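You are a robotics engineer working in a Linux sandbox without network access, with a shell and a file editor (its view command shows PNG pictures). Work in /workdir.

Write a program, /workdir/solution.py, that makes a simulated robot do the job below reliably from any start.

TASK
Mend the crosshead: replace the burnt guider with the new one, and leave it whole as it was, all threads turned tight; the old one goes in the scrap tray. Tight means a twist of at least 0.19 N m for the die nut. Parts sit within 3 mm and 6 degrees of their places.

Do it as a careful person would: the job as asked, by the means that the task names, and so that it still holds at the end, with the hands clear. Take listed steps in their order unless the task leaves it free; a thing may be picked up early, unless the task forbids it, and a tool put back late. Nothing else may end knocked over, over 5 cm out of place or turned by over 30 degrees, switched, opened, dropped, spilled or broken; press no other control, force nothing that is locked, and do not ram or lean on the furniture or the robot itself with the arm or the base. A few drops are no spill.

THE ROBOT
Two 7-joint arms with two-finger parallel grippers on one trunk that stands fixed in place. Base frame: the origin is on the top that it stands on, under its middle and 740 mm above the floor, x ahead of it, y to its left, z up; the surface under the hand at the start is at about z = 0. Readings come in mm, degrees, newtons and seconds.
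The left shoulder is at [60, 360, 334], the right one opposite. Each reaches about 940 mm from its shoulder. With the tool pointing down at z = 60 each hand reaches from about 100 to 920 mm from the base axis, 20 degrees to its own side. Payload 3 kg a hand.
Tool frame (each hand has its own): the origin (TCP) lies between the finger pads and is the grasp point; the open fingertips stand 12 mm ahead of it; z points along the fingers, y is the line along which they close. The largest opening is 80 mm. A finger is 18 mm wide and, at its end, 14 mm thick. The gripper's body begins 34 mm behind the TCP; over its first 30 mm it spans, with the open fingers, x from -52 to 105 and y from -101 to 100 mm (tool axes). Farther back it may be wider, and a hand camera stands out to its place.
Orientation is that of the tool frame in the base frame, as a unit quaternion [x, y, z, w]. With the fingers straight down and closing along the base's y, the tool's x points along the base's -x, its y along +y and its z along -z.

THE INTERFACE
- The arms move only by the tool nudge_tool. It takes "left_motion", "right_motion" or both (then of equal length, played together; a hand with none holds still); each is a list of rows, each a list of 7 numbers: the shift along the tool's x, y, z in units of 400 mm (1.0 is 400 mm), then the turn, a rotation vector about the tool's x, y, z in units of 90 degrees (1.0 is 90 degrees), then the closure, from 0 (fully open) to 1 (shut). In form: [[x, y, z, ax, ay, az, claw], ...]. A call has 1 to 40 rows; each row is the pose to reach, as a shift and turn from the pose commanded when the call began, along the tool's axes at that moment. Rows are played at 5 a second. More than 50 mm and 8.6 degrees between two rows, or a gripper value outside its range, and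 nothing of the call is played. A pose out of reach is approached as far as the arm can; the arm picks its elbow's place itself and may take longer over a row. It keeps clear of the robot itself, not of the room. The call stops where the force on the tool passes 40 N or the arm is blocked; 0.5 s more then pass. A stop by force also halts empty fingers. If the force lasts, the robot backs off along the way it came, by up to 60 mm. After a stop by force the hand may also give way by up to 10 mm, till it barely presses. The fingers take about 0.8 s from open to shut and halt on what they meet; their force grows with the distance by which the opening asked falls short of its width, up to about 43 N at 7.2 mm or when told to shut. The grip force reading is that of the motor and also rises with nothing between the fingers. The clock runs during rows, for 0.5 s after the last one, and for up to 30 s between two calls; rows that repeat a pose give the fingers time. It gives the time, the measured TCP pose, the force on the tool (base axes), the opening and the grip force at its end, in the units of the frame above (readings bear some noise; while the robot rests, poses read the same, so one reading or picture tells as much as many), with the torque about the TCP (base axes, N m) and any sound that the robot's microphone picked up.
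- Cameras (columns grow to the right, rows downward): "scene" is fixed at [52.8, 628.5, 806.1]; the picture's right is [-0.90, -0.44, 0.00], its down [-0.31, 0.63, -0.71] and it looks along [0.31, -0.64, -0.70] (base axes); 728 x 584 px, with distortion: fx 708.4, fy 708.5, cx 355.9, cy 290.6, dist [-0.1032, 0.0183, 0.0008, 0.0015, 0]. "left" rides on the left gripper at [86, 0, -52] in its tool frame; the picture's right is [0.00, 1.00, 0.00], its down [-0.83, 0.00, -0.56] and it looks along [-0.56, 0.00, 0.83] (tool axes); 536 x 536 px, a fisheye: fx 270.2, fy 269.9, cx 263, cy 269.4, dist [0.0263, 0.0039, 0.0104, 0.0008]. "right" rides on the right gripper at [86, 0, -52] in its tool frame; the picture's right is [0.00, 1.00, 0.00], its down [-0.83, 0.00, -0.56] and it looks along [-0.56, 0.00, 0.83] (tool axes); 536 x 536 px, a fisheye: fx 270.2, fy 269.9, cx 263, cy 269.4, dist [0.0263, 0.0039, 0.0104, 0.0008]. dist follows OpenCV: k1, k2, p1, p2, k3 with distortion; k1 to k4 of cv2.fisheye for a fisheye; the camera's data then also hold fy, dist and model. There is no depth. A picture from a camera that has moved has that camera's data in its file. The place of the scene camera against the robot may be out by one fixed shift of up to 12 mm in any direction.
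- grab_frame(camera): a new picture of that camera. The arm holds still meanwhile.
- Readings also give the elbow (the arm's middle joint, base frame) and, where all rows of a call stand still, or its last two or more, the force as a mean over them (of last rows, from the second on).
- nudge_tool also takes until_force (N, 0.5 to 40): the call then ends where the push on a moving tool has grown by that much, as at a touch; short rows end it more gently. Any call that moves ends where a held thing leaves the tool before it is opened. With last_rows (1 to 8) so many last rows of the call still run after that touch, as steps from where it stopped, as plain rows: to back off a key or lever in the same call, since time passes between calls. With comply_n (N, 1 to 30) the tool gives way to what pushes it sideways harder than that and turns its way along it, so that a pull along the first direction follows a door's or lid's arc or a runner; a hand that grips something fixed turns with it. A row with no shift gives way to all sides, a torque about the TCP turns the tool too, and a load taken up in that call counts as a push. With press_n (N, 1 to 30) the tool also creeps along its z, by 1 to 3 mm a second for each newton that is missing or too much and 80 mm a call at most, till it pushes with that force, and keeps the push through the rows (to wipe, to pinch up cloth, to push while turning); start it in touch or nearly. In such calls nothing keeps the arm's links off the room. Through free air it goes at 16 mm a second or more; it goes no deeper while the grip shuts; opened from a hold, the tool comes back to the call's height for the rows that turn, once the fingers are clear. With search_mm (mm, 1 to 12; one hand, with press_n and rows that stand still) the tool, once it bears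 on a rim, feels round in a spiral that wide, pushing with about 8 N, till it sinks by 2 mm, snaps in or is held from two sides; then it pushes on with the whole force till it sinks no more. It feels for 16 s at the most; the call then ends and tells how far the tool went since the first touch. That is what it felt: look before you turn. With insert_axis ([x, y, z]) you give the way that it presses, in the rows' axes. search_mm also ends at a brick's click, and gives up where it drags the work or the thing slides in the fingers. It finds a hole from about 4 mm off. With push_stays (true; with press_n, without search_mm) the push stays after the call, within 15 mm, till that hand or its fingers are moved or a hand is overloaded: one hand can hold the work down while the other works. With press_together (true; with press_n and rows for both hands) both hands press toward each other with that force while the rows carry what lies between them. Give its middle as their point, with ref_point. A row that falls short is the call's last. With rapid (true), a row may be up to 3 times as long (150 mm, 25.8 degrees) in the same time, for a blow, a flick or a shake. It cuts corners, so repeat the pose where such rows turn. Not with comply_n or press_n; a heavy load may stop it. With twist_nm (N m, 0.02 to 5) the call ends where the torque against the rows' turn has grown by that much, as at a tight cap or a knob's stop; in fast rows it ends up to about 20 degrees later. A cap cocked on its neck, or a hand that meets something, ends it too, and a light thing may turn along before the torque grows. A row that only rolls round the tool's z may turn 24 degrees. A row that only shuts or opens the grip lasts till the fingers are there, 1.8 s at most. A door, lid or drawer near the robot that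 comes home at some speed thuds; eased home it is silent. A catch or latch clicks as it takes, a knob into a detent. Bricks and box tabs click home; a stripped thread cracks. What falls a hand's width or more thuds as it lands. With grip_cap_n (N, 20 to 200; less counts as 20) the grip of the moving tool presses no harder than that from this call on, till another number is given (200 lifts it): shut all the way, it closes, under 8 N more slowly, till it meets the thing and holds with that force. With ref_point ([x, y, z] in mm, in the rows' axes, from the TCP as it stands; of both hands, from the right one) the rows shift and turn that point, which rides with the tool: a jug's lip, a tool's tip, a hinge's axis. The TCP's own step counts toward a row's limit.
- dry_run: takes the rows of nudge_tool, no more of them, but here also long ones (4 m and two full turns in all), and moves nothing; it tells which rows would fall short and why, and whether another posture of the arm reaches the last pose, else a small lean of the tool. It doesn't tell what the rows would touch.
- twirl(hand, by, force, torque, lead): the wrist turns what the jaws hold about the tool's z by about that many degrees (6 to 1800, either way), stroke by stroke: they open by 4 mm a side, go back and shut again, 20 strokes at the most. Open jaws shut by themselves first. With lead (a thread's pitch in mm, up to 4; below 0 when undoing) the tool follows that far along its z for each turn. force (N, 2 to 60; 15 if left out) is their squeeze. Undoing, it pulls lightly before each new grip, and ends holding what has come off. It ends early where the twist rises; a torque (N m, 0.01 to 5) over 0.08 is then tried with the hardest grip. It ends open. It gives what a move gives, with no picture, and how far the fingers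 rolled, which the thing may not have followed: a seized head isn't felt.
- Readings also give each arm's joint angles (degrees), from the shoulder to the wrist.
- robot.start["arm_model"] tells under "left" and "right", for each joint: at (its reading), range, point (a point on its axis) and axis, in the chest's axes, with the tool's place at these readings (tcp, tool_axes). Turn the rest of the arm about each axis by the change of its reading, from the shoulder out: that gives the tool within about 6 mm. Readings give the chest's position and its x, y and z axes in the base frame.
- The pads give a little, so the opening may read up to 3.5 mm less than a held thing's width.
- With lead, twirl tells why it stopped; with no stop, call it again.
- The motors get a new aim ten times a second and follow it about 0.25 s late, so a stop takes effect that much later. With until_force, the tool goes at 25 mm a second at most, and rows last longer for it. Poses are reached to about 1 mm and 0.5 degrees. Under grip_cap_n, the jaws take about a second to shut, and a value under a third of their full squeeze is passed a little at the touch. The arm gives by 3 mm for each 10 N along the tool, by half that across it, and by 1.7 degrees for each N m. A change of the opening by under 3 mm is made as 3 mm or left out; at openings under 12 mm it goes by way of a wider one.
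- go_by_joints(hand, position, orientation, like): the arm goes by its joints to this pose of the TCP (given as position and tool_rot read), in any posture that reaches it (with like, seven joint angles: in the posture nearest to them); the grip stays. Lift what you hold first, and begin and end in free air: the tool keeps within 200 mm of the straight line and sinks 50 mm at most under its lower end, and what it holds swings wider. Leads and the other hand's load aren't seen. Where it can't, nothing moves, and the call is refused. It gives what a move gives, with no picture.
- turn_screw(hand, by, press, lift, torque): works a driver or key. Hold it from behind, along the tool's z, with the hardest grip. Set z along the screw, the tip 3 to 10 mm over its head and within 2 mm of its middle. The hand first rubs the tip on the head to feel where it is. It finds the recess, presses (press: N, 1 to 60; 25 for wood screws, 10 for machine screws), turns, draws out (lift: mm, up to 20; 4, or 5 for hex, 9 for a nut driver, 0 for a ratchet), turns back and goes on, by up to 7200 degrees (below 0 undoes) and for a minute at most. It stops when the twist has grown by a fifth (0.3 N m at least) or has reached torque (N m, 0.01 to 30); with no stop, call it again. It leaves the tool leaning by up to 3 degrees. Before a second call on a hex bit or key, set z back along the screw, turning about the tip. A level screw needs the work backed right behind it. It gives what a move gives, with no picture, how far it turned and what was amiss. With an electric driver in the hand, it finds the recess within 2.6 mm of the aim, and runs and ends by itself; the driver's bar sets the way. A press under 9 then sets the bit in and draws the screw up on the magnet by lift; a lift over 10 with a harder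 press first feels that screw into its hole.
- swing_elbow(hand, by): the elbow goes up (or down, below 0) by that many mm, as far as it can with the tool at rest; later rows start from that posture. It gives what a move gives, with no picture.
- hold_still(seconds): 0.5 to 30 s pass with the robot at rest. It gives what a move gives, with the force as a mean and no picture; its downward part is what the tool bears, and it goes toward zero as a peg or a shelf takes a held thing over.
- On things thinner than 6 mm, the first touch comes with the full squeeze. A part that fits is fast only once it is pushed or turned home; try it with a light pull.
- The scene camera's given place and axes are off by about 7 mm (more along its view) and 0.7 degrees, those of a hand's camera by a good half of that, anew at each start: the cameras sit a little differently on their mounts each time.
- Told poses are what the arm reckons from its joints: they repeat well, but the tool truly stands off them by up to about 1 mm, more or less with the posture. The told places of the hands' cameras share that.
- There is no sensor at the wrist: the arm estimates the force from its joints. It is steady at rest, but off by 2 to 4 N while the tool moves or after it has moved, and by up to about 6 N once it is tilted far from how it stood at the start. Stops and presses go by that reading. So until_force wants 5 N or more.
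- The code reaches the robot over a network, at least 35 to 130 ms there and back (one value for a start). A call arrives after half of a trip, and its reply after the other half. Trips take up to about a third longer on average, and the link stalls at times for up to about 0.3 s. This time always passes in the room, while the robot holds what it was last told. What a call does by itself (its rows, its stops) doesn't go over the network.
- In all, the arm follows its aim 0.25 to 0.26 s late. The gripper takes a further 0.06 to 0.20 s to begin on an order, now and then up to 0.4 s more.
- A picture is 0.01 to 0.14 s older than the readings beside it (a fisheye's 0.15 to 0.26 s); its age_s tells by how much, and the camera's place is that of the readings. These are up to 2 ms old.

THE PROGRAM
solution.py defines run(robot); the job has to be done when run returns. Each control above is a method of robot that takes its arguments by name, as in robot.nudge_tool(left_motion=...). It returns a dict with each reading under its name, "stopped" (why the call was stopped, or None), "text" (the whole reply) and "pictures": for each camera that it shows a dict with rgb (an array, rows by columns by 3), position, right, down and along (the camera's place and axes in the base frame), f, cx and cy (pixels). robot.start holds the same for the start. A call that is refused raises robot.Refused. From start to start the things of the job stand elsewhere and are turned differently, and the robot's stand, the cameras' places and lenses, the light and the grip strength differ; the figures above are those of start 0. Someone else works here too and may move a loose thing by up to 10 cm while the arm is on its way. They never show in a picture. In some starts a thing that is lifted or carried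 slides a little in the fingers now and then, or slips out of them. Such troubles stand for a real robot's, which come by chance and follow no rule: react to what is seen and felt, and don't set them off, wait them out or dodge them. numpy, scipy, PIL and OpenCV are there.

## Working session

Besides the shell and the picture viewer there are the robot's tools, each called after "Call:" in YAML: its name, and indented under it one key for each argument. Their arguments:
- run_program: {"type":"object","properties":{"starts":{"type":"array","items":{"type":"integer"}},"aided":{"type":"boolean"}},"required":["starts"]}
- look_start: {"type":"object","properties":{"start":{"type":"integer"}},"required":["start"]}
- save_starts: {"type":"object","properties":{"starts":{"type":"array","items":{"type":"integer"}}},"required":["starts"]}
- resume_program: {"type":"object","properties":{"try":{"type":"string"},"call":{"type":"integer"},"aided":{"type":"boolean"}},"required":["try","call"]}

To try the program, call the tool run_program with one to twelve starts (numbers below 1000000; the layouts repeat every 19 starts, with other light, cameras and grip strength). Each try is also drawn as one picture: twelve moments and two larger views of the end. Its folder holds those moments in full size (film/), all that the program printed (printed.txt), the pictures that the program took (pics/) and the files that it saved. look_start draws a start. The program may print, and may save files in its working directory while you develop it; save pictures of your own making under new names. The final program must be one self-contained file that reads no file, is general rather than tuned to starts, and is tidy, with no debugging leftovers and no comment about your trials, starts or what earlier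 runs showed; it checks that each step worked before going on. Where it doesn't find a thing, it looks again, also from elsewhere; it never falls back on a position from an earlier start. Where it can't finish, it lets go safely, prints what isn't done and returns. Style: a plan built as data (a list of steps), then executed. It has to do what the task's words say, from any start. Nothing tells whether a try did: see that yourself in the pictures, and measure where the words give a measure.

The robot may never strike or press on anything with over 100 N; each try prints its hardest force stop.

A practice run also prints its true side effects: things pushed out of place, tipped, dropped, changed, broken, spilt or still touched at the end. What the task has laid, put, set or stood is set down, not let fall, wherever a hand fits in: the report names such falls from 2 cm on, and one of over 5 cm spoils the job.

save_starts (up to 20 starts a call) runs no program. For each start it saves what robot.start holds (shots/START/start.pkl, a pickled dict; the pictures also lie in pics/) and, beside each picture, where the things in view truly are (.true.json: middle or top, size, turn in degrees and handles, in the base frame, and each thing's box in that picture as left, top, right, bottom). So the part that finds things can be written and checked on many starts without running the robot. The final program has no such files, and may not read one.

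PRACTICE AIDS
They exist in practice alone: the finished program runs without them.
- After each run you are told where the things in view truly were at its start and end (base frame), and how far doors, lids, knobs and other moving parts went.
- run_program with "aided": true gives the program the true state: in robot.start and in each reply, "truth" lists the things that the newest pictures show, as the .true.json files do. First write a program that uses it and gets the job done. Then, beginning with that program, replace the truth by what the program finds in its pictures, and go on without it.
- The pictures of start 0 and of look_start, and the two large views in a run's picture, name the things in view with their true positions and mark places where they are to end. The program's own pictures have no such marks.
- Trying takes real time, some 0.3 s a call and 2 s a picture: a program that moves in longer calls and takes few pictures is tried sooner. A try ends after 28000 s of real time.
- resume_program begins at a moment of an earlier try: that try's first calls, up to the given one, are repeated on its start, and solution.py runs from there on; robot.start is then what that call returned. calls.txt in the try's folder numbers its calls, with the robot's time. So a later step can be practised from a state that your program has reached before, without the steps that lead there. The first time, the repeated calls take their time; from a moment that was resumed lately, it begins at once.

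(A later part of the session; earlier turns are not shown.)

```bash
cd /workdir && cat src/c_bench.py src/d_hand.py
```

```text
# ----------------------------------------------------------------------------------------------- bench

@dataclass
class Solid:
    """Room that is taken: a box with rounded upright edges. A plain one is told from the parts by its colour."""
    pose: Pose
    half: tuple
    top: float
    rounding: float = 0.0
    plain: bool = False

    @classmethod
    def of(cls, part, pose):
        return cls(pose, (0, 0), part.shape.height, part.shape.radius)

    def distance(self, points):
        own = self.pose.to_own(points)
        aside = np.linalg.norm(np.maximum(abs(own[..., :2]) - self.half, 0), axis=-1) - self.rounding
        return np.maximum(aside, np.maximum(own[..., 2] - self.top, -own[..., 2]))

    def covers(self, eye, points, margin):
        """Which points lie behind it for this eye."""
        x, y = np.add(self.half, self.rounding)
        heights = self.pose.to_base(grid((-x, x), (-y, y), (0, self.top)))[:, 2]
        covered = np.zeros(len(points), bool)
        for level in np.linspace(max(heights.min(), 0), heights.max(), int(np.clip(np.ptp(heights) / 6, 3, 20))):
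            share = (level - points[:, 2:]) / np.maximum(eye[2] - points[:, 2:], 1)
            covered |= (share[:, 0] >= 0) & (self.distance(points + share * (eye - points)) <= margin)
        return covered


class Bench:
    """What stands where."""

    def __init__(self):
        self.head = self.tray = self.holder = self.leaflet = None
        self.fitted = [BURNT, PACK, NUT]
        self.loose = {}
        self.nut_tight = True

    def seat(self, part):
        return self.head.shifted(UP * (NUT_TIGHT if part is NUT and self.nut_tight else part.seat))

    def furniture(self):
        """All but the crosshead and the parts."""
        solids = [Solid(Pose(np.array([*at, 0.0])), (0, 0), 330, radius) for at, radius in ROBOT_FEET]
        if self.tray:
            x, y = TRAY.half
            solids.append(Solid(self.tray, (x, y), TRAY_FLOOR, plain=True))
            for side in (-1, 1):
                solids.append(Solid(self.tray.moved(side * (x - 2), 0), (2, y), TRAY.top, plain=True))
                solids.append(Solid(self.tray.moved(0, side * (y - 2)), (x, 2), TRAY.top, plain=True))
        if self.holder:
            solids.append(Solid(self.holder, HOLDER.half, HOLDER.top))
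        if self.leaflet:
            leaning = replace(self.leaflet, pitch=LEAFLET_LEAN).moved(LEAFLET_DEPTH / 2, 0)
            solids.append(Solid(leaning, (LEAFLET_DEPTH / 2, LEAFLET_WIDTH / 2), LEAFLET_HEIGHT / leaning.axis[2]))
        return solids

    def fixture(self):
        """The crosshead's flange, terminal box, body, stub, plate and bolts."""
        head = self.head
        return [Solid(head.moved(44, 0, 15), (44, 28), 60), Solid(head.moved(0, 54, 25), (20, 14), 37),
                Solid(head, (0, 0), 72, 42), Solid(head, (0, 0), 90, 21),
                Solid(head, PLATE.half, PLATE.top, plain=True),
                *(Solid(head.moved(*bolt), (0, 0), 18, 8) for bolt in BOLTS)]

    def parts(self, without=()):
        places = {part: self.seat(part) for part in self.fitted} | self.loose
        return [Solid.of(part, pose) for part, pose in places.items() if part not in without]

    def solids(self, without=()):
        return self.furniture() + self.fixture() + self.parts(without)

    def ground(self, at):
        """The height at which a thing rests here."""
        for pose, slab, top in ((self.tray, TRAY, TRAY_FLOOR), (self.holder, HOLDER, HOLDER.top),
                                (self.head, PLATE, PLATE.top)):
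            if pose and (abs(pose.to_own(at)[:2]) < slab.half).all():
                return top
        return 0.0


def behind(solids, margin=0.5):
    """The test, for fit_shape, whether points lie behind any of these solids."""
    return lambda view, points: np.any([solid.covers(view.eye, points, margin) for solid in solids] or False, axis=0)


def clearance(solids, points):
    """The least distance of the points from the solids and from the bench."""
    return min(points[..., 2].min(), *(solid.distance(points).min() for solid in solids))


class Strays:
    """The blobs that a picture shows on the bench apart from the known things; on request only those of brass."""

    def __init__(self, view, solids, brass=False):
        self.view = view
        colours = view.colours
        self.bare = ~colours['brass'] if brass else colours['mat'] | colours['blue'] | colours['red']
        rows, columns = np.nonzero(~self.bare)
        points = view.on_level(np.c_[columns, rows], 0)
        keep = (abs(points[:, :2] - WORK_MIDDLE) < WORK_EXTENT).all(1) & ~view.blind(points)
        for solid in solids:
            if not solid.plain:
                keep[keep] = ~solid.covers(view.eye, points[keep], 3)
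        mask = np.zeros(self.bare.shape, np.uint8)
        mask[rows[keep], columns[keep]] = 1
        mask = cv2.morphologyEx(mask, cv2.MORPH_OPEN, np.ones((3, 3), np.uint8))
        mask = cv2.morphologyEx(mask, cv2.MORPH_CLOSE, np.ones((5, 5), np.uint8))
        _, self.labels, stats, self.middles = cv2.connectedComponentsWithStats(mask)
        self.areas = stats[:, cv2.CC_STAT_AREA]

    def overlap(self, part, pose):
        """How well the part's silhouette agrees with the blob that it covers, from 0 to 1."""
        corners = cv2.convexHull(self.view.project(pose.to_base(part.shape.hull)).astype(np.float32))
        inside = np.zeros(self.bare.shape, np.uint8)
        inside = cv2.fillConvexPoly(inside, np.round(corners * 8).astype(np.int32), 1, shift=3) > 0
        counts = np.bincount(self.labels[inside], minlength=2)
        blob = 1 + counts[1:].argmax()
        if counts[blob] < 20 or (not part.brass and self.view.colours['brass'][inside].mean() > 0.6):
            return 0.0
        shared, beyond = counts[1:].sum(), self.areas[blob] - counts[blob]
        missing = (self.bare[inside] & (self.labels[inside] == 0)).sum()
        return shared / (shared + beyond + missing + 0.3 * (counts[0] - missing))

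    def guesses(self, part, bench):
        """Poses of the part, standing or lying either way round, for the blobs that are most like it."""
        shape = part.shape

        def resting(middle, yaw, pitch):
            height = shape.radius if pitch == 90 else shape.height / 2
            height += bench.ground(self.view.on_level(middle, height))
            return Pose(self.view.on_level(middle, height), yaw, pitch).moved(0, 0, -shape.height / 2)

        groups = []
        for middle, area in zip(self.middles[1:], self.areas[1:]):
            scale = self.view.data['f'] / np.linalg.norm(self.view.on_level(middle, shape.radius) - self.view.eye)
            if 0.15 < area / scale ** 2 / (2 * shape.radius * max(shape.height, shape.radius)) < 2.5:
                yaw = max(range(0, 180, 15), key=lambda yaw: self.overlap(part, resting(middle, yaw, 90)))
                groups.append([resting(middle, *turned) for turned in ((0, 0), (yaw, 90), (yaw + 180, 90))]
                              + [resting(middle, 0, 180)] * shape.flat_top)
        groups.sort(key=lambda poses: -max(self.overlap(part, pose) for pose in poses))
        return sum(groups[:2], [])


def settle(views, shape, guess, hidden=None, middle=0.0, turns=True, spread=5):
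    """Fit a resting thing: it may shift on its ground and turn about the point `middle` of its own z."""
    def place(values):
        turned = replace(guess, yaw=guess.yaw + values[2])
        return turned.shifted([*values[:2], 0] + middle * (guess.axis - turned.axis))

    return fit_shape(views, shape, place, (spread, spread, 10 if turns else 0.01), hidden, (8, 6, 4, 3, 2, 1.5))


def find_part(views, part, bench, others=()):
    """The pose of a loose part and how sure that is, from 0 to 1. `others` are solids that the bench doesn't list."""
    solids = bench.solids(without=[part]) + list(others)
    hidden, middle = behind(solids), part.shape.height / 2
    strays = [Strays(view, solids, part.brass) for view in views]

    def overlap(pose):
        points = pose.to_base(np.outer((0.3, 1, 1.7), UP * middle))
        return np.mean([blobs.overlap(part, pose) for blobs in strays
                        if (~blobs.view.blind(points) & ~hidden(blobs.view, points)).sum() > 1] or 0)

    guesses = sorted((guess for blobs in strays for guess in blobs.guesses(part, bench)), key=overlap)[-6:]
    found = [(None, 0.0)]
    for guess in guesses + ([bench.loose[part]] if part in bench.loose else []):
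        fit = settle(views, part.shape, guess, hidden, middle, turns=guess.pitch % 180)
        found.append((fit.pose, np.sqrt(fit.match * overlap(fit.pose))))
    return max(found, key=lambda entry: entry[1])


def find_slab(views, slab, colour, hidden, **where):
    """The pose of the tray or the holder and how sure that is, from 0 to 1."""
    rough, likeness = find_patch(views, colour, 0.7 * slab.top, 2 * slab.half, **where)
    fit = max((settle(views, slab, replace(rough, yaw=rough.yaw + by), hidden, spread=10) for by in (0, 90)),
              key=lambda fit: fit.match)
    return fit.pose, np.sqrt(likeness * fit.match)


def fit_head(views, guess, mount):
    """Fit the whole crosshead together with a correction of the camera's mount, from several first guesses."""
    def place(values):
        return Pose(guess.at + [*values[:2], 0], guess.yaw + values[2])

    spread = (8, 8, 3, 3, 3, 3, 0.5, 0.5, 0.5)
    fits = [fit_shape(views, WHOLE_HEAD, place, spread, reaches=(12, 10, 8, 6, 4, 3, 2, 1.5), mount=mount,
                      start=[x, y] + [0] * 7) for x, y in ((0, 0), (5, 5), (-5, 5), (5, -5), (-5, -5))]
    best = max(fits, key=lambda fit: fit.match)
    return best, mount + best.values[-6:]


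# ------------------------------------------------------------------------------------------------ hand

FLIP = np.diag([-1.0, 1.0, -1.0])
WIDE_OPEN = 80.0
HOUSING = np.vstack([grid(np.arange(-40, 53, 13), np.arange(-101, 102, 13.4), [34]),
                     grid(np.arange(-110, -40, 13), (-30, -15, 0, 15, 30), [38]),
                     grid((-115, -45, 0, 52), (-101, -50, 0, 50, 101), (65, 100)),
                     *(circle(90, z, 12)[0] for z in (150, 200, 250))])


def fingers(opening):
    """Points on the fingers, in the hand's frame."""
    points = grid((-9, 0, 9), (0, 0.5, 1), (-12, -4, 4, 14, 24, 34))
    points[:, 1] = opening / 2 + points[:, 1] * (19 + 0.35 * points[:, 2])
    return np.vstack([points, points * [1, -1, 1]])


def between(start, end, step, turn_step=8.0):
    """Evenly spaced poses after start, up to end."""
    yaw, pitch = end.yaw - start.yaw, end.pitch - start.pitch
    count = int(max(np.linalg.norm(end.at - start.at) / step, np.hypot(yaw, pitch) / turn_step)) + 1
    return [Pose(start.at + share * (end.at - start.at), start.yaw + share * yaw, start.pitch + share * pitch)
            for share in np.arange(1, count + 1) / count]


def at_height(pose, z):
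    return pose.shifted(UP * (z - pose.at[2]))


class Hand:
    """One arm with its gripper and its camera."""

    def __init__(self, robot, side):
        self.robot, self.side, self.reading = robot, side, robot.start
        self.shoulder = np.array([60.0, 360.0 if side == 'left' else -360.0])
        self.opening = WIDE_OPEN
        self.mount = np.zeros(6)
        self.part = self.held = None
        self.cracked = False

    def sensed(self, name):
        return np.array(self.reading[f'{self.side}_{name}'])

    def bearing(self, at):
        return np.degrees(np.arctan2(*(at[:2] - self.shoulder)[::-1]))

    def easy_yaw(self, at):
        """The heading that leaves the wrist in the middle of its range there."""
        return self.bearing(at) + 45

    @property
    def tool_axes(self):
        return Rotation.from_quat(self.sensed('tool_rot')).as_matrix()

    @property
    def pose(self):
        """The measured pose; its yaw counts on beyond a half turn, as the wrist does."""
        at, axes = self.sensed('position'), self.tool_axes @ FLIP
        yaw, pitch = np.degrees(np.arctan2([-axes[0, 1], -axes[2, 0]], [axes[1, 1], axes[2, 2]]))
        wrist = self.bearing(at) - self.sensed('joint angles')[6]
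        return Pose(at, wrist + (yaw - wrist + 180) % 360 - 180, pitch)

    def body(self):
        """Points on the hand and on what it holds, in the hand's frame."""
        points = [HOUSING, fingers(max(self.opening, self.sensed('grip_width')))]
        return np.vstack(points + ([self.held.to_base(self.part.shape.hull)] if self.part else []))

    def load(self):
        """The room that the held part takes."""
        return [Solid.of(self.part, self.pose.carrying(self.held))] if self.part else []

    def row(self, shift=(0, 0, 0), twist=(0, 0, 0)):
        return [float(value) for value in (*np.divide(shift, 400), *np.divide(twist, 90), 1 - self.opening / WIDE_OPEN)]

    def rows(self, poses):
        at, axes = self.sensed('position'), self.tool_axes
        rows, last = [], np.zeros(3)
        for pose in poses:
            twist = Rotation.from_matrix(axes.T @ pose.axes @ FLIP).as_rotvec(degrees=True)
            if np.linalg.norm(twist - last) > 180:
                twist *= 1 - 360 / np.linalg.norm(twist)
            rows.append(self.row((pose.at - at) @ axes, twist))
            last = twist
        return rows

    def play(self, rows, **options):
        """Play the rows and tell why they stopped, if they did."""
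        self.reading = self.robot.nudge_tool(**{f'{self.side}_motion': rows}, **options)
        self.cracked |= 'crack' in self.reading['text']
        if self.part and self.sensed('grip_width') < self.part.grip_width - 6:
            raise Dropped(f'the {self.part.name} has left the fingers')
        return self.reading['stopped']

    def move(self, *waypoints, step=40, **options):
        """Go along straight lines. With until_force, tell whether a touch ended the move."""
        poses = []
        for start, end in zip([self.pose, *waypoints], waypoints):
            poses += between(start, end, step) + [end]
        for first in range(0, len(poses), 40):
            stopped = self.play(self.rows(poses[first:first + 40]), **options)
            if stopped and 'until_force' in options:
                return True
            if stopped:
                raise Trouble(f'the arm was stopped: {stopped}')
        return False

    def align(self, pose):
        """Go to a pose nearby and make sure that the arm has reached it."""
        for _ in range(3):
            self.move(pose, step=20)
            if np.linalg.norm(self.pose.at - pose.at) < 1.2:
                return
        if np.linalg.norm(self.pose.at - pose.at) > 2.5:
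            raise Trouble('the arm falls short of its aim')

    def roll(self, by, rise=0.0, turn_step=22, **options):
        """Turn about the tool's own axis, anticlockwise as seen from above, and rise along it."""
        count = int(np.ceil(abs(by) / turn_step))
        return self.play([self.row(-UP * rise * share, -UP * by * share) for share in np.arange(1, count + 1) / count],
                         **options)

    def open_to(self, opening, **options):
        if opening:
            self.part = self.held = None
        self.opening = min(opening, WIDE_OPEN)
        self.play([self.row()], **options)
        for _ in range(3):
            before = self.sensed('grip_width')
            if abs(before - self.opening) < 2 or (not opening and self.sensed('finger_force') > 12):
                break
            self.play([self.row()])

    def shut_on(self, part, **options):
        self.open_to(0, **options)
        if abs(self.sensed('grip_width') - part.grip_width + 0.5) > 3.5:
            raise Trouble(f'the fingers have not closed on the {part.name}')

    def can_reach(self, *waypoints):
        poses = []
        for start, end in zip([self.pose, *waypoints], waypoints):
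            poses += between(start, end, 1000, 60)
        try:
            return 'fall short' not in self.robot.dry_run(**{f'{self.side}_motion': self.rows(poses)})['text']
        except self.robot.Refused:
            return False

    def look(self):
        picture = self.robot.grab_frame(camera=self.side)['pictures'][self.side]
        return View(picture, self.pose, float(self.sensed('grip_width')), self.mount)
```

```bash
cd /workdir && cat src/e_job.py
```

```text
# ------------------------------------------------------------------------------------------------- job

PARKED = Pose(np.array([300.0, 560.0, 400.0]))
LOOKOUTS = [Pose(np.array([x, y, 330.0]), yaw, 15.0) for x, y, yaw in
            ((340, -120, 0), (340, 170, 0), (230, 60, 90), (300, 330, 30), (480, -200, 60), (330, -330, 0))]
SAFE_LEVEL = 85         # nothing loose on the bench is as tall as this
SURE = 0.42             # the least score for a thing to count as found
STROKE, THREAD_PITCH, THREAD_TURNS = 220, 2.0, 4
TWIST_AIM = 0.36        # N m; well over the 0.19 asked for, as the reading is rough


@dataclass
class Grasp:
    """Where the hand goes for a part, how far it opens, and how it then holds the part."""
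    hand: Pose
    opening: float
    held: Pose


def holding(held, at, yaw):
    """The hand's pose, with this heading, that puts a part held like this upright on that point."""
    hand = Pose(np.zeros(3), yaw, -held.pitch)
    return hand.shifted(at - hand.to_base(held.at))


class Job:
    """The steps of the plan and what they share."""

    def __init__(self, robot):
        self.hand, self.other = Hand(robot, 'right'), Hand(robot, 'left')
        self.bench = Bench()
        self.overview = []

    # ---- getting about

    def travel(self, goal):
        """Go to a pose, passing over everything."""
        start, body, solids = self.hand.pose, self.hand.body(), self.bench.solids()
        for level in range(100, 420, 15):
            ends = [at_height(pose, max(pose.at[2], level)) for pose in (start, goal)]
            swept = np.vstack([pose.to_base(body) for pose in between(*ends, 25, 15) + ends[:1]])
            if swept[:, 2].min() > SAFE_LEVEL and clearance(solids, swept) > 12:
                break
        self.hand.move(*[end for end in ends if end.at[2] == level], goal)

    def hover(self, pose, level):
        """The pose raised till the hand and its load are all above the level."""
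        return pose.shifted(UP * max(0, level - pose.to_base(self.hand.body())[:, 2].min()))

    def look_from(self, pose):
        self.travel(pose)
        return self.hand.look()

    def room(self, pose, opening, solids):
        """How much clearance the hand has to spare there."""
        return min(clearance(solids, pose.to_base(fingers(opening))) - 0.5, clearance(solids, pose.to_base(HOUSING)) - 4)

    def effort(self, pose, opening, solids):
        """How awkward a pose of the hand is; infinite where there is no room for it."""
        strain = abs(pose.yaw - self.hand.easy_yaw(pose.at))
        room = self.room(pose, opening, solids) if strain < 150 else -1
        if room < 0:
            return np.inf
        housing_room = clearance(solids, pose.to_base(HOUSING))
        return (abs(pose.pitch) + 0.15 * strain + 0.05 * abs(pose.yaw - self.hand.pose.yaw)
                + 3 * (15 - min(room, 15)) + 1.5 * (25 - min(housing_room, 25)))

    def placings(self, part, held, at):
        """The hand's poses that put a held part upright on that point, the easiest first."""
        solids = self.bench.solids(without=[part])
        poses = [holding(held, at, yaw) for yaw in np.arange(-120, 285, 15)]
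        rated = [(self.effort(pose, part.grip_width + 12, solids), pose) for pose in poses]
        return [entry for entry in sorted(rated, key=lambda entry: entry[0]) if entry[0] < np.inf]

    def placing(self, at):
        """The easiest pose within reach that puts the part in the hand on that point."""
        for _, pose in self.placings(self.hand.part, self.hand.held, at)[:12]:
            if self.hand.can_reach(pose.shifted(UP * 90), pose):
                return pose
        return None

    # ---- finding things

    def survey(self):
        """Park the other arm and find the crosshead and the leaflet from above."""
        self.other.move(PARKED)
        self.overview = []
        for lookout in LOOKOUTS:
            self.hand.move(lookout)
            self.overview.append(self.hand.look())
            if len(self.overview) > 1:
                self.bench.head, score = find_patch(self.overview[-2:], 'blue', PLATE.top, 2 * PLATE.half, hole=48)
                if score > 0.35:
                    return self.find_leaflet()
        raise GiveUp('the crosshead is nowhere to be seen')

    def find_leaflet(self):
        edge, score = find_patch(self.overview, 'white', 0, (12, LEAFLET_WIDTH), edge_only=True)
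        self.bench.leaflet = edge.moved(-6, 0) if score > 0.3 else None

    def calibrate(self):
        """Measure the crosshead and the camera's mount from three sides, then all that stands around."""
        hand, bench = self.hand, self.bench
        views = [self.look_from(Pose(bench.head.at + UP * 205, hand.easy_yaw(bench.head.at) + STROKE / 2))]
        for _ in range(2):
            hand.roll(-STROKE / 2)
            hand.play([hand.row()])
            views.append(hand.look())
        views += self.overview
        fit, mount = fit_head(views, bench.head, hand.mount)
        bench.head = fit.pose
        if fit.match < 0.55:
            raise Trouble('the crosshead does not match its pictures')
        hand.mount = mount
        for view in views:
            view.remount(mount)

        def bare_beyond_plate(head):
            points = head.to_base(grid((68, 74, 80), (-8, 0, 8), [45]))
            return sum(view.read(view.colours['mat'] | view.colours['blue'], points).sum() for view in views)

        bench.head = min(bench.head, replace(bench.head, yaw=bench.head.yaw + 180), key=bare_beyond_plate)
        self.find_leaflet()
        self.find_containers(self.overview)
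        self.note(NEW, views)

    def find_containers(self, views):
        hidden = behind(self.bench.fixture() + self.bench.parts() + self.hand.load())
        for name, slab, colour in (('tray', TRAY, 'red'), ('holder', HOLDER, 'white')):
            pose, score = find_slab(views, slab, colour, hidden)
            if score > 0.55:
                setattr(self.bench, name, pose)

    def note(self, part, views):
        """Enter a loose part where the pictures show it, if they do."""
        pose, score = find_part(views, part, self.bench, self.hand.load())
        if score > SURE:
            self.bench.loose[part] = pose
        return score > SURE

    def search(self, part):
        """Look all over the bench for a part."""
        views = []
        for lookout in LOOKOUTS:
            views.append(self.look_from(lookout))
            if len(views) == 2:
                self.find_containers(views)
            if len(views) > 1 and self.note(part, views[-3:]):
                return
        raise GiveUp(f'the {part.name} is nowhere to be seen')

    def sight_head(self, view):
        """Where this picture shows the crosshead; that takes out what the arm is off by in this posture."""
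        bench = self.bench
        hidden = behind(bench.fixture()[:2] + bench.parts() + self.hand.load())
        fit = fit_shape([view], BARE_HEAD, lambda values: bench.head.shifted([*values, 0]), (1, 1), hidden, (4, 3, 2, 1.5))
        return fit.pose if fit.match > 0.4 else bench.head

    def sight_load(self, view):
        """Measure how the part sits in the fingers."""
        hand, held = self.hand, self.hand.held
        grip = hand.part.grip_at

        def place(values):
            turned = replace(held, pitch=held.pitch + values[3])
            return turned.shifted(values[:3] + grip * (held.axis - turned.axis))

        fit = fit_shape([view], hand.part.shape, lambda values: view.hand.carrying(place(values)), (2, 0.4, 3, 3),
                        reaches=(10, 7, 5, 3, 2, 1.5))
        if fit.match < 0.3:
            raise Trouble(f'the {hand.part.name} does not sit in the fingers as it should')
        hand.held = place(fit.values)

    def height_on_head(self, part, view):
        """How far above its place the picture shows a part on the crosshead; None if it isn't there."""
        seat = at_height(self.sight_head(view), self.bench.seat(part).at[2])
        hidden = behind(self.bench.fixture()[2:4], -1)
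        fits = [fit_shape([view], part.shape, seat.shifted, (0.3, 0.3, 8), hidden, (4, 3, 2, 1.5), start=UP * rise)
                for rise in (0, 4, 8)]
        best = max(fits, key=lambda fit: fit.match)
        return best.values[2] if best.match > 0.4 else None

    # ---- handling

    def grasps(self, part, pose):
        """The ways of gripping a part that leave room for the hand, there and over the crosshead; the easiest first."""
        solids, rated = self.bench.solids(without=[part]), []
        lying = pose.pitch % 180
        yaws = pose.yaw % 180 + np.arange(-360, 361, 180) if lying else np.arange(-120, 285, 15)
        floor = self.bench.ground(pose.at) + 1.5
        for pitch in (-45, -35, -25, 25, 35, 45) if lying else (0, 15, 25, -15):
            for yaw in yaws:
                hand = Pose(pose.to_base(UP * (part.grip_at + (2 if lying else 0))), yaw, pitch)
                hand = hand.shifted(UP * max(0, floor - hand.to_base(fingers(0))[:, 2].min()))
                held = Pose(hand.to_own(pose.at), 0, pose.pitch * round(np.cos(np.radians(yaw - pose.yaw))) - pitch)
                if abs(held.pitch) > 70 or held.to_base(part.shape.hull)[:, 2].max() > 33:
                    continue
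                for spare, cost in ((28, 0), (14, 15), (7, 40)):
                    opening = min(part.grip_width + spare, WIDE_OPEN)
                    rated.append((cost + abs(held.pitch) + self.effort(hand, opening, solids), Grasp(hand, opening, held)))
        return [grasp for cost, grasp in sorted(rated, key=lambda entry: entry[0]) if cost < np.inf]

    def choose_grasp(self, part, pose):
        tried = set()
        for grasp in self.grasps(part, pose):
            if (grasp.hand.yaw, grasp.hand.pitch) not in tried and len(tried) < 60:
                tried.add((grasp.hand.yaw, grasp.hand.pitch))
                if self.hand.can_reach(grasp.hand.shifted(UP * 90), grasp.hand):
                    return grasp
        raise GiveUp(f'the {part.name} cannot be gripped where it is')

    def come_over_loose(self, part):
        """Hover over a loose part till a picture from there confirms its place; gives the grasp."""
        for _ in range(5):
            if part not in self.bench.loose:
                self.search(part)
            expected = self.bench.loose[part]
            grasp = self.choose_grasp(part, expected)
            self.hand.opening = grasp.opening
            if not self.note(part, [self.look_from(self.hover(grasp.hand, SAFE_LEVEL + 1))]):
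                del self.bench.loose[part]
                continue
            seen = self.bench.loose[part]
            if np.linalg.norm(seen.at - expected.at) < 6 and seen.axis @ expected.axis > 0.98:
                yaw = grasp.hand.yaw + ((seen.yaw - expected.yaw + 180) % 360 - 180 if seen.pitch % 180 else 0)
                hand = Pose(np.zeros(3), yaw, grasp.hand.pitch)
                return replace(grasp, hand=hand.shifted(seen.at - hand.to_base(grasp.held.at)))
        raise Trouble(f'the {part.name} is not where it seemed to be')

    def come_over_fitted(self, part):
        seat = self.bench.seat(part)
        grasp = self.choose_grasp(part, seat)
        self.hand.opening = grasp.opening
        view = self.look_from(self.hover(grasp.hand, seat.at[2] + part.shape.height + 20))
        return replace(grasp, hand=grasp.hand.shifted(self.sight_head(view).at - self.bench.head.at))

    def lower_onto(self, part, pose):
        """Go straight down to a pose with the fingers open round a part."""
        self.hand.align(at_height(pose, self.hand.pose.at[2]))
        if self.hand.move(pose, until_force=8):
            raise Trouble(f'the hand met something on its way down to the {part.name}')

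    def take(self, part):
        """Grip a part, on the crosshead or loose, and lift it clear."""
        hand, bench = self.hand, self.bench
        if hand.part is part:
            return
        fitted = part in bench.fitted
        grasp = self.come_over_fitted(part) if fitted else self.come_over_loose(part)
        self.lower_onto(part, grasp.hand)
        hand.shut_on(part, grip_cap_n=200)
        hand.part, hand.held = part, grasp.held
        if fitted:
            bench.fitted.remove(part)
            hand.move(hand.pose.shifted(UP * 15), self.hover(hand.pose, self.stack_top() + 15), step=15)
        else:
            del bench.loose[part]
            hand.move(self.hover(hand.pose, SAFE_LEVEL + 1), step=25)

    def stack_top(self):
        return max(solid.pose.at[2] + solid.top for solid in self.bench.fixture() + [
            Solid.of(part, self.bench.seat(part)) for part in self.bench.fitted])

    def let_go(self, level):
        """Open the fingers and rise till they are above the level."""
        self.hand.open_to(self.hand.part.grip_width + 14)
        self.hand.move(self.hover(self.hand.pose, level), step=25)

    def put_down(self, pose):
        """From above this pose of the hand, lower the held part till it stands, and let go of it."""
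        hand, part = self.hand, self.hand.part
        hand.move(pose.shifted(UP * 25), step=25)
        hand.move(pose.shifted(-UP * 3), until_force=6)
        self.bench.loose[part] = replace(at_height(hand.pose.carrying(hand.held), self.bench.ground(pose.at)), pitch=0)
        self.let_go(SAFE_LEVEL + 1)

    def free_spots(self):
        """Places on the bare mat where a part is in nobody's way, the handiest first."""
        bench = self.bench
        spots = grid(np.arange(140, 560, 20), np.arange(-340, 340, 20), [0])
        room = np.min([solid.distance(spots + UP * 3) for solid in bench.solids()], axis=0)
        visited = [pose.at for pose in (bench.head, bench.tray, *bench.loose.values()) if pose]
        apart = np.min([np.linalg.norm(spots - at, axis=1) for at in visited], axis=0)
        reach = np.linalg.norm(spots[:, :2] - self.hand.shoulder, axis=1)
        cost = (np.linalg.norm(spots - bench.head.at, axis=1) + 8 * np.maximum(150 - apart, 0)
                + 8 * np.maximum(85 - room, 0) + 4 * np.maximum(abs(reach - 490) - 170, 0))
        return [spots[i] for i in np.argsort(cost) if room[i] > 55]

    def is_bare(self, view, at):
        """Whether the picture shows nothing but mat around this point."""
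        points = np.vstack([circle(radius, 0, radius, at)[0] for radius in (10, 20, 30, 40, 50)])
        points = points[~view.blind(points) & ~behind(self.bench.solids() + self.hand.load(), 5)(view, points)]
        return len(points) < 10 or view.read(view.colours['mat'], points).mean() > 0.9

    # ---- steps

    def grip_nut(self, yaw, **options):
        """Take hold of the nut on the crosshead from straight above."""
        seat = self.bench.seat(NUT)
        pose = Pose(seat.to_base(UP * NUT.grip_at), yaw)
        self.hand.opening = NUT.grip_width + 20
        view = self.look_from(pose.shifted(UP * 60))
        self.lower_onto(NUT, pose.shifted(self.sight_head(view).at - self.bench.head.at))
        self.hand.shut_on(NUT, **options)

    def regrip_nut(self, by):
        self.hand.open_to(NUT.grip_width + 10)
        self.hand.roll(by)
        self.hand.shut_on(NUT)

    def unscrew(self):
        """Turn the nut back till a light pull lifts it, and leave it resting on its thread."""
        hand = self.hand
        self.grip_nut(hand.easy_yaw(self.bench.head.at) - STROKE / 2, grip_cap_n=200)
        for stroke in range(1, 16):
            if hand.roll(STROKE, THREAD_PITCH * STROKE / 360):
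                raise Trouble('the nut jams')
            if stroke * STROKE > 360 * THREAD_TURNS:
                rest = hand.pose
                held_back = hand.move(rest.shifted(UP * 6), until_force=12)
                hand.move(rest)
                if not held_back:
                    self.bench.nut_tight = False
                    hand.open_to(WIDE_OPEN)
                    return hand.move(hand.pose.shifted(UP * 60))
            self.regrip_nut(-STROKE)
        raise GiveUp('the die nut does not come off its thread')

    def set_aside(self, part):
        """Take a part off the crosshead and stand it on the bench."""
        if part in self.bench.loose:
            return
        self.take(part)
        shunned = []
        for spot in self.free_spots():
            if all(np.linalg.norm(spot - other) > 60 for other in shunned):
                shunned.append(spot)
                pose = self.placing(spot)
                if pose:
                    view = self.look_from(self.hover(pose, SAFE_LEVEL + 1))
                    self.sight_load(view)
                    if self.is_bare(view, spot):
                        return self.put_down(holding(self.hand.held, spot, pose.yaw))
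                    self.find_containers([view])
        raise GiveUp(f'there is no place for the {part.name}')

    def in_tray(self, part):
        bench = self.bench
        return part in bench.loose and bench.ground(bench.loose[part].moved(0, 0, part.shape.height / 2).at) == TRAY_FLOOR

    def scrap(self, part):
        """Put a part in the scrap tray."""
        hand, bench = self.hand, self.bench
        if self.in_tray(part):
            return
        self.take(part)
        for _ in range(4):
            if not bench.tray:
                self.find_containers([self.look_from(lookout) for lookout in LOOKOUTS[:3]])
                continue
            expected = bench.tray
            spots = expected.to_base(grid((0, -20, 20), (0, -15, 15), [TRAY_FLOOR]))
            pose = next(filter(None, map(self.placing, spots)), None)
            if not pose:
                raise GiveUp('the scrap tray is out of reach')
            view = self.look_from(self.hover(pose, SAFE_LEVEL + 30))
            self.sight_load(view)
            tray, score = find_slab([view], TRAY, 'red', behind(hand.load()), around=expected.at, extent=(200, 200))
            bench.tray = tray if score > 0.5 else None
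            if bench.tray and np.linalg.norm(tray.at - expected.at) < 8:
                self.put_down(pose.shifted(tray.at - expected.at))
                self.note(part, [hand.look()])
                return
        raise Trouble('the scrap tray is not where it seemed to be')

    def fit(self, part):
        """Put a part in its place on the crosshead."""
        hand, bench = self.hand, self.bench
        if part in bench.fitted:
            return
        self.take(part)
        pose = self.placing(bench.seat(part).at)
        if not pose:
            raise GiveUp(f'the {part.name} cannot be brought to its seat as it is held')
        above = self.stack_top() + 14 - part.seat
        view = self.look_from(pose.shifted(UP * above))
        self.sight_load(view)
        pose = holding(hand.held, at_height(self.sight_head(view), part.seat).at, pose.yaw)
        hand.align(pose.shifted(UP * (above - 6)))
        hand.move(pose.shifted(-UP * 2), until_force=7)
        if hand.pose.at[2] > pose.at[2] + 2:
            hand.play([hand.row()] * 2, press_n=10, search_mm=3, insert_axis=list(-UP @ hand.tool_axes))
        if hand.pose.at[2] > pose.at[2] + 2:
            hand.move(at_height(hand.pose, pose.at[2] + above), step=15)
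            raise Trouble(f'the {part.name} does not go down on its seat')
        bench.fitted.append(part)
        self.let_go(self.stack_top() + 15)
        rise = self.height_on_head(part, hand.look())
        if rise is None or abs(rise) > 2.2:
            raise GiveUp(f'the {part.name} does not sit in its place')

    def tighten(self):
        """Run the nut down its thread and turn it tight."""
        hand = self.hand
        start = hand.easy_yaw(self.bench.head.at) + STROKE / 2
        self.grip_nut(start, grip_cap_n=26)
        for stroke in range(1, 14):
            slack = hand.sensed('moment')[2]
            near_end = stroke * STROKE > 360 * THREAD_TURNS - 60
            if hand.roll(-STROKE, -THREAD_PITCH * STROKE / 360, 8 if near_end else 22, twist_nm=0.3 if near_end else 0.35):
                for _ in range(8):
                    hand.roll(-1.5, turn_step=0.75)
                    if hand.sensed('moment')[2] - slack > TWIST_AIM:
                        self.bench.nut_tight = True
                        hand.open_to(NUT.grip_width + 20)
                        hand.move(hand.pose.shifted(UP * 65))
                        rise = self.height_on_head(NUT, hand.look())
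                        if rise is None or abs(rise) > 2.5 or hand.cracked:
                            raise GiveUp('the die nut is not tight in its place')
                        return
            self.regrip_nut(start - hand.pose.yaw)
        raise GiveUp('the die nut does not get tight')

    def withdraw(self):
        """Lift the hand well clear."""
        self.hand.move(at_height(self.hand.pose, 330))

    # ---- mishaps

    def recover(self, trouble):
        """Get clear after a mishap, and find what has been dropped."""
        hand, part = self.hand, self.hand.part
        if part and not isinstance(trouble, Dropped):
            return
        hand.open_to(max(hand.sensed('grip_width') + 14, 40))
        hand.move(at_height(hand.pose, max(hand.pose.at[2], 220)), step=25)
        if part:
            view = self.look_from(Pose(self.bench.head.at + UP * 205, hand.easy_yaw(self.bench.head.at)))
            rise = self.height_on_head(part, view)
            if rise is not None and abs(rise) < 2.2:
                self.bench.fitted.append(part)
            else:
                self.search(part)


PLAN = [
    ('find the crosshead', Job.survey),
    ('measure the crosshead', Job.calibrate),
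    ('unscrew the die nut', Job.unscrew),
    ('take off the die nut', Job.set_aside, NUT),
    ('take off the carrier with the die and the ring', Job.set_aside, PACK),
    ('put the burnt guider in the scrap tray', Job.scrap, BURNT),
    ('fit the new guider', Job.fit, NEW),
    ('fit the carrier with the die and the ring', Job.fit, PACK),
    ('put on the die nut', Job.fit, NUT),
    ('tighten the die nut', Job.tighten),
    ('withdraw', Job.withdraw),
]


def carry_out(job, step, arguments):
    trouble = None
    for _ in range(6):
        try:
            if trouble:
                job.recover(trouble)
            return step(job, *arguments)
        except Trouble as caught:
            print(f'Trying again: {caught}.')
            trouble = caught
    raise GiveUp(str(trouble))


def run(robot):
    job = Job(robot)
    for number, (_, step, *arguments) in enumerate(PLAN):
        try:
            carry_out(job, step, arguments)
        except GiveUp as reason:
            print(f'Stopped: {reason}. Not done: {"; ".join(entry[0] for entry in PLAN[number:])}.')
            return
    print('The crosshead is mended.')
```

```bash
cd /workdir && cat dev/build.py dev/debug.py dev/off.py dev/t5.py dev/mont.py
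```

```text
# usage: build.py [final | until=N | resume=run_dir:step]
import sys, glob
src = ''.join(open(f).read() for f in sorted(glob.glob('/workdir/src/*.py')))
args = dict((a.split('=') + [1])[:2] for a in sys.argv[1:])
if 'final' not in args:
    res = None
    if 'resume' in args:
        d, k = args['resume'].split(':'); res = (int(k), open(f'/workdir/runs/{d}/state{k}.pkl', 'rb').read())
        print([l for l in open(f'/workdir/runs/{d}/log.txt') if l.startswith(f'==== step {k} ')])
    src += open('/workdir/dev/debug.py').read() + f"RESUME = {res!r}\nUNTIL = {int(args.get('until', 0))}\n"
compile(src, 'solution.py', 'exec')
open('/workdir/solution.py', 'w').write(src)


# ======== development wrapper (not part of the final program)
import pickle as _pk, time as _tm, sys as _sys, traceback as _tb, copy as _cp
np.set_printoptions(suppress=True, precision=1, linewidth=220)
_LOG = open('log.txt', 'w'); _S = {'n': 0, 'truth': {}, 'job': None, 'calls': 0}
def log(*a): print(*a, file=_LOG, flush=True)
def _tr(rep):
    for t in rep.get('truth', []) or []:
        o = _S['truth'].get(t['name']); _S['truth'][t['name']] = t
        if 'centre' in t and (not o or np.abs(np.subtract(o['centre'], t['centre'])).max() > 1 or abs(o['tilt'] - t['tilt']) > 1):
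            _S.setdefault('ch', []).append(f"{t['name']} {[int(v) for v in t['centre']]} y{t['yaw']:.0f} t{t['tilt']}")
    if _S.get('ch'): log('      T', '; '.join(_S['ch'])); _S['ch'] = []
class _Spy:
    def __init__(s, r): s.r, s.start, s.Refused = r, r.start, r.Refused; _tr(r.start)
    def __getattr__(s, name):
        def call(**kw):
            rep = getattr(s.r, name)(**kw); _S['calls'] += 1
            if name == 'grab_frame': _S['n'] += 1; log(f"  #{_S['calls']} picture {_S['n']}")
            elif name == 'dry_run':
                if 'fall short' in rep['text']: log(f"  #{_S['calls']} dry:", rep['text'][:90].replace('\n', ' '))
            else:
                h = 'left' if 'left_motion' in kw or kw.get('hand') == 'left' else 'right'
                M = Rotation.from_quat(rep[h + '_tool_rot']).as_matrix() @ FLIP
                opt = {k: v for k, v in kw.items() if 'motion' not in k and k != 'insert_axis'}
                extra = [x for x in rep['text'].split('\n') if not x.startswith(('t:', 'left_', 'right_', 'chest', 'stop')) and 'joints allow' not in x]
                log(f"  #{_S['calls']} {h[0]} t{rep['t']} n{len(kw.get(h + '_motion', []))} {opt or ''} p{rep[h + '_position']} y{np.degrees(np.arctan2(-M[0,1], M[1,1])):.0f} p{np.degrees(np.arctan2(-M[2,0], M[2,2])):.1f} F{rep[h + '_contact_force']} Mz{rep[h + '_moment'][2]} w{rep[h + '_grip_width']} f{rep[h + '_finger_force']} q7 {rep[h + '_joint angles'][6]}", (rep['stopped'] or '')[:130], extra or '')
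            _tr(rep)
            return rep
        return call
def _fmt(v):
    if isinstance(v, Pose): return f'P({v.at} y{v.yaw:.0f} p{v.pitch:.1f})'
    if isinstance(v, Part): return v.name
    if isinstance(v, Fit): return f'Fit({v.values} m{v.match:.2f})'
    if isinstance(v, Grasp): return f'G({_fmt(v.hand)} o{v.opening} held {_fmt(v.held)})'
    if isinstance(v, tuple): return ' '.join(map(_fmt, v))
    if isinstance(v, (float, np.floating)): return f'{v:.2f}'
    return str(v) if isinstance(v, (np.ndarray, str, int, bool, np.bool_, Exception)) or v is None else ''
def _wrap(owner, name, pre=False):
    f = owner[name] if isinstance(owner, dict) else getattr(owner, name)
    def g(*a, **k):
        if pre: log('>>', name, _fmt(a))
        _S.setdefault('stack', []).append(name)
        try: r = f(*a, **k)
        finally: _S['stack'].pop()
        if not pre: log('   ', name, _fmt(a), '->', _fmt(r))
        return r
    owner.__setitem__(name, g) if isinstance(owner, dict) else setattr(owner, name, g)
_fs = fit_shape
def fit_shape(views, shape, *a, **k):
    r = _fs(views, shape, *a, **k)
    top = (_S.get('stack') or [''])[-1]
    if top in ('sight_head', 'sight_load', 'height_on_head'):
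        log('       fit', top, _fmt(r))
        v = views[0]; key = (_S['n'])
        if _S.get('key') != key: _S['key'] = key; _S['im'] = cv2.resize(v.data['rgb'][:, :, ::-1], None, fx=2, fy=2, interpolation=cv2.INTER_CUBIC); _S['best'] = None
        if top != 'height_on_head' or _S['best'] is None:
            P = r.pose.to_base(shape.edges(r.pose.to_own(v.eye))[0]); P = P[~v.blind(P)]
            for u in v.project(P): cv2.circle(_S['im'], tuple(np.round(((u + .5) * 2 - .5) * 4).astype(int)), 3, (0, 255, 255) if top == 'sight_head' else (255, 0, 255), -1, cv2.LINE_AA, 2)
            if top == 'height_on_head': _S['best'] = 1
            cv2.imwrite(f'fit{key:02d}.jpg', _S['im'])
    return r
for _n in ('find_part', 'find_slab', 'fit_head'): _wrap(globals(), _n)
for _n in ('sight_head', 'sight_load', 'height_on_head', 'choose_grasp', 'placing', 'is_bare'):
    if hasattr(Job, _n): _wrap(Job, _n)
for _n in ('recover', 'search', 'take'):
    if hasattr(Job, _n): _wrap(Job, _n, True)
_look = Hand.look
def _look2(self):
    v = _look(self); j = _S['job']
    _pk.dump(dict(pic=v.data, hand=(v.hand.at, v.hand.yaw, v.hand.pitch), opening=v.opening, mount=self.mount, state=_state(j), truth=_S['truth']), open(f"view{_S['n']:02d}.pkl", 'wb'))
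    return v
Hand.look = _look2
def _P(p): return p and (p.at, p.yaw, p.pitch)
def _state(j):
    b = j.bench
    return dict(head=_P(b.head), tray=_P(b.tray), holder=_P(b.holder), leaflet=_P(b.leaflet), fitted=[p.name for p in b.fitted], loose={p.name: _P(q) for p, q in b.loose.items()},
                tight=b.nut_tight, part=j.hand.part and j.hand.part.name, held=_P(j.hand.held), mount=j.hand.mount, opening=j.hand.opening)
def _restore(j, s):
    U = lambda p: p and Pose(*p); N = {p.name: p for p in (NUT, RING, DIE, CARRIER, PACK, BURNT, NEW)}; b = j.bench
    b.head, b.tray, b.holder, b.leaflet = (U(s[k]) for k in ('head', 'tray', 'holder', 'leaflet'))
    b.fitted = [N[n] for n in s['fitted']]; b.loose = {N[n]: U(p) for n, p in s['loose'].items()}; b.nut_tight = s['tight']
    j.hand.part, j.hand.held, j.hand.mount, j.hand.opening = N.get(s['part']), U(s['held']), s['mount'], s['opening']
_co = carry_out
def carry_out(job, step, arguments):
    _S['job'] = job
    if RESUME and not _S.get('resumed'): _S['resumed'] = 1; _restore(job, _pk.loads(RESUME[1]))
    k = [i for i, e in enumerate(_FULL) if e[1] is step and list(e[2:]) == list(arguments)][0]
    log(f"==== step {k} {_FULL[k][0]} (after call {_S['calls']}, t {job.hand.reading['t']})")
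    _pk.dump(_state(job), open(f'state{k}.pkl', 'wb'))
    return _co(job, step, arguments)
_FULL = list(PLAN)
_print = print
def print(*a, **k):
    _print(*a, **k)
    if 'file' not in k: _print('!!', *a, file=_LOG, flush=True)
_run = run
def run(robot):
    if RESUME: PLAN[:] = PLAN[RESUME[0]:]
    if UNTIL: PLAN[:] = [e for e in PLAN if _FULL.index(e) < UNTIL]
    try: _run(_Spy(robot))
    except Exception: print(_tb.format_exc()[-900:])
    print('cpu', round(_tm.process_time()), 'calls', _S['calls'], 'pics', _S['n'])
import sys, pickle, time, glob, os
src = ''.join(open(f).read() for f in sorted(glob.glob('/workdir/src/*.py')))
open('/workdir/dev/built.py', 'w').write(src)
sys.path.insert(0, '/workdir/dev')
from built import *
np.set_printoptions(suppress=True, linewidth=200, precision=2)
def hand_pose(rep, h='right'):
    M = Rotation.from_quat(rep[h + '_tool_rot']).as_matrix() @ np.diag([-1., 1, -1])
    return Pose(np.array(rep[h + '_position']), np.degrees(np.arctan2(-M[0, 1], M[1, 1])), np.degrees(np.arctan2(-M[2, 0], M[2, 2])))
def views_of(s, mount=np.zeros(6)):
    out, T = pickle.load(open(f'/workdir/data/{s}.pkl', 'rb'))
    return [View(p, hand_pose(r), r['right_grip_width'], mount) for _, p, r in out], T
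def paint(v):
    m = v.data['rgb'].copy() // 2
    for k, c in (('mat', (0, 70, 0)), ('blue', (0, 0, 255)), ('red', (255, 0, 0)), ('white', (255, 255, 255)), ('brass', (255, 255, 0))): m[v.colours[k]] = c
    px = grid(np.arange(536), np.arange(536))[:, ::-1].reshape(536, 536, 2)
    b = v.blind(v.on_level(px, 0)); m[b] = m[b] // 2 + np.uint8([80, 0, 80])
    return m[:, :, ::-1]
NAMES = {p.name: p for p in (NUT, RING, DIE, CARRIER, PACK, BURNT, NEW)}
def load_view(run, n):
    d = pickle.load(open(f'/workdir/runs/{run}/view{n:02d}.pkl', 'rb')); s = d['state']
    U = lambda p: p and Pose(*p); b = Bench()
    b.head, b.tray, b.holder, b.leaflet = (U(s[k]) for k in ('head', 'tray', 'holder', 'leaflet'))
    b.fitted = [NAMES[n] for n in s['fitted']]; b.loose = {NAMES[n]: U(p) for n, p in s['loose'].items()}; b.nut_tight = s['tight']
    v = View(d['pic'], Pose(*d['hand']), d['opening'], d['mount'])
    v.load = [Solid.of(NAMES[s['part']], v.hand.carrying(U(s['held'])))] if s['part'] else []
    v.part, v.held = NAMES.get(s['part']), U(s['held'])
    return v, b, d['truth']
def draw(v, shape, pose, im=None, c=(0,255,255)):
    im = v.data['rgb'][:, :, ::-1].copy() if im is None else im
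    k = im.shape[0] / 536
    P, _ = shape.edges(pose.to_own(v.eye)); P = pose.to_base(P); P = P[~v.blind(P)]
    for u in v.project(P): cv2.circle(im, tuple(np.round(((u + .5) * k - .5) * 4).astype(int)), 3, c, -1, cv2.LINE_AA, 2)
    return im
from off import *
import built
from t3 import draw
mounts = {}; ims = []
for s in range(19, 38):
    vs, T = views_of(s); t0 = time.time()
    b = Bench()
    plate, ps = find_patch(vs[:2], 'blue', 11, (120, 150), hole=48)
    f, m = fit_head(vs[:5], plate, np.zeros(6))
    for v in vs: v.remount(m)
    b.head = f.pose; mounts[s] = (m, f.pose)
    c = np.array(T['die nut']['centre'])
    hid = behind(b.fixture() + b.parts())
    b.tray, ts = find_slab(vs[:2], TRAY, 'red', hid); b.holder, hs = find_slab(vs[:2], HOLDER, 'white', hid)
    b.leaflet = find_patch(vs[:2], 'white', 0, (12, 420), edge_only=True)[0].moved(-6, 0)
    g = np.array(T['new guider']['centre'])
    out = [f"{(f.pose.at - c)[:2].round(1)} {f.match:.2f} tray {(b.tray.at - T['scrap tray']['centre'])[:2].round(1)} {(b.tray.yaw - T['scrap tray']['yaw'] + 90) % 180 - 90:.0f} {ts:.2f} hold {(b.holder.at - c)[:2].round(0)} {hs:.2f}"]
    for sel in ([0, 1, 2, 3, 4], [5]):
        p, sc = find_part([vs[i] for i in sel], NEW, b)
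        out.append(f"{(p.to_base([0,0,25]) - g)[:2].round(1)} {p.pitch} {p.yaw:.0f} {sc:.2f}" if p else 'none')
    print(s, ' | '.join(out), round(time.time() - t0, 1))
    if s in (20, 26, 30, 24):
        st = Strays(vs[5], b.solids()); im = vs[5].data['rgb'][:, :, ::-1].copy(); im[st.labels > 0] = (255, 0, 255)
        draw(vs[5], HOLDER, b.holder, im); draw(vs[5], TRAY, b.tray, im)
        ims.append(im[:420])
cv2.imwrite('/workdir/pics/m.png', np.vstack([np.hstack(ims[:2]), np.hstack(ims[2:])]))
pickle.dump(mounts, open('mounts.pkl', 'wb'))
import sys, cv2, numpy as np, glob
# usage: mont.py out cols scale [crop x0,y0,x1,y1] files...
out, cols, sc = sys.argv[1], int(sys.argv[2]), float(sys.argv[3])
fs = sys.argv[4:]; crop=None
if ',' in fs[0]: crop=[int(v) for v in fs[0].split(',')]; fs=fs[1:]
ims=[]
for f in fs:
    m=cv2.imread(f)
    if crop: m=m[crop[1]:crop[3],crop[0]:crop[2]]
    m=cv2.resize(m,None,fx=sc,fy=sc,interpolation=cv2.INTER_CUBIC if sc>1 else cv2.INTER_AREA)
    cv2.putText(m,f.split('/')[-1][:-4],(3,14),0,0.5,(0,255,255),1); ims.append(m)
H=max(m.shape[0] for m in ims); W=max(m.shape[1] for m in ims)
ims=[cv2.copyMakeBorder(m,0,H-m.shape[0],0,W-m.shape[1],0) for m in ims]
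while len(ims)%cols: ims.append(ims[0]*0)
cv2.imwrite('/workdir/pics/'+out+'.png',np.vstack([np.hstack(ims[i:i+cols]) for i in range(0,len(ims),cols)]))
```

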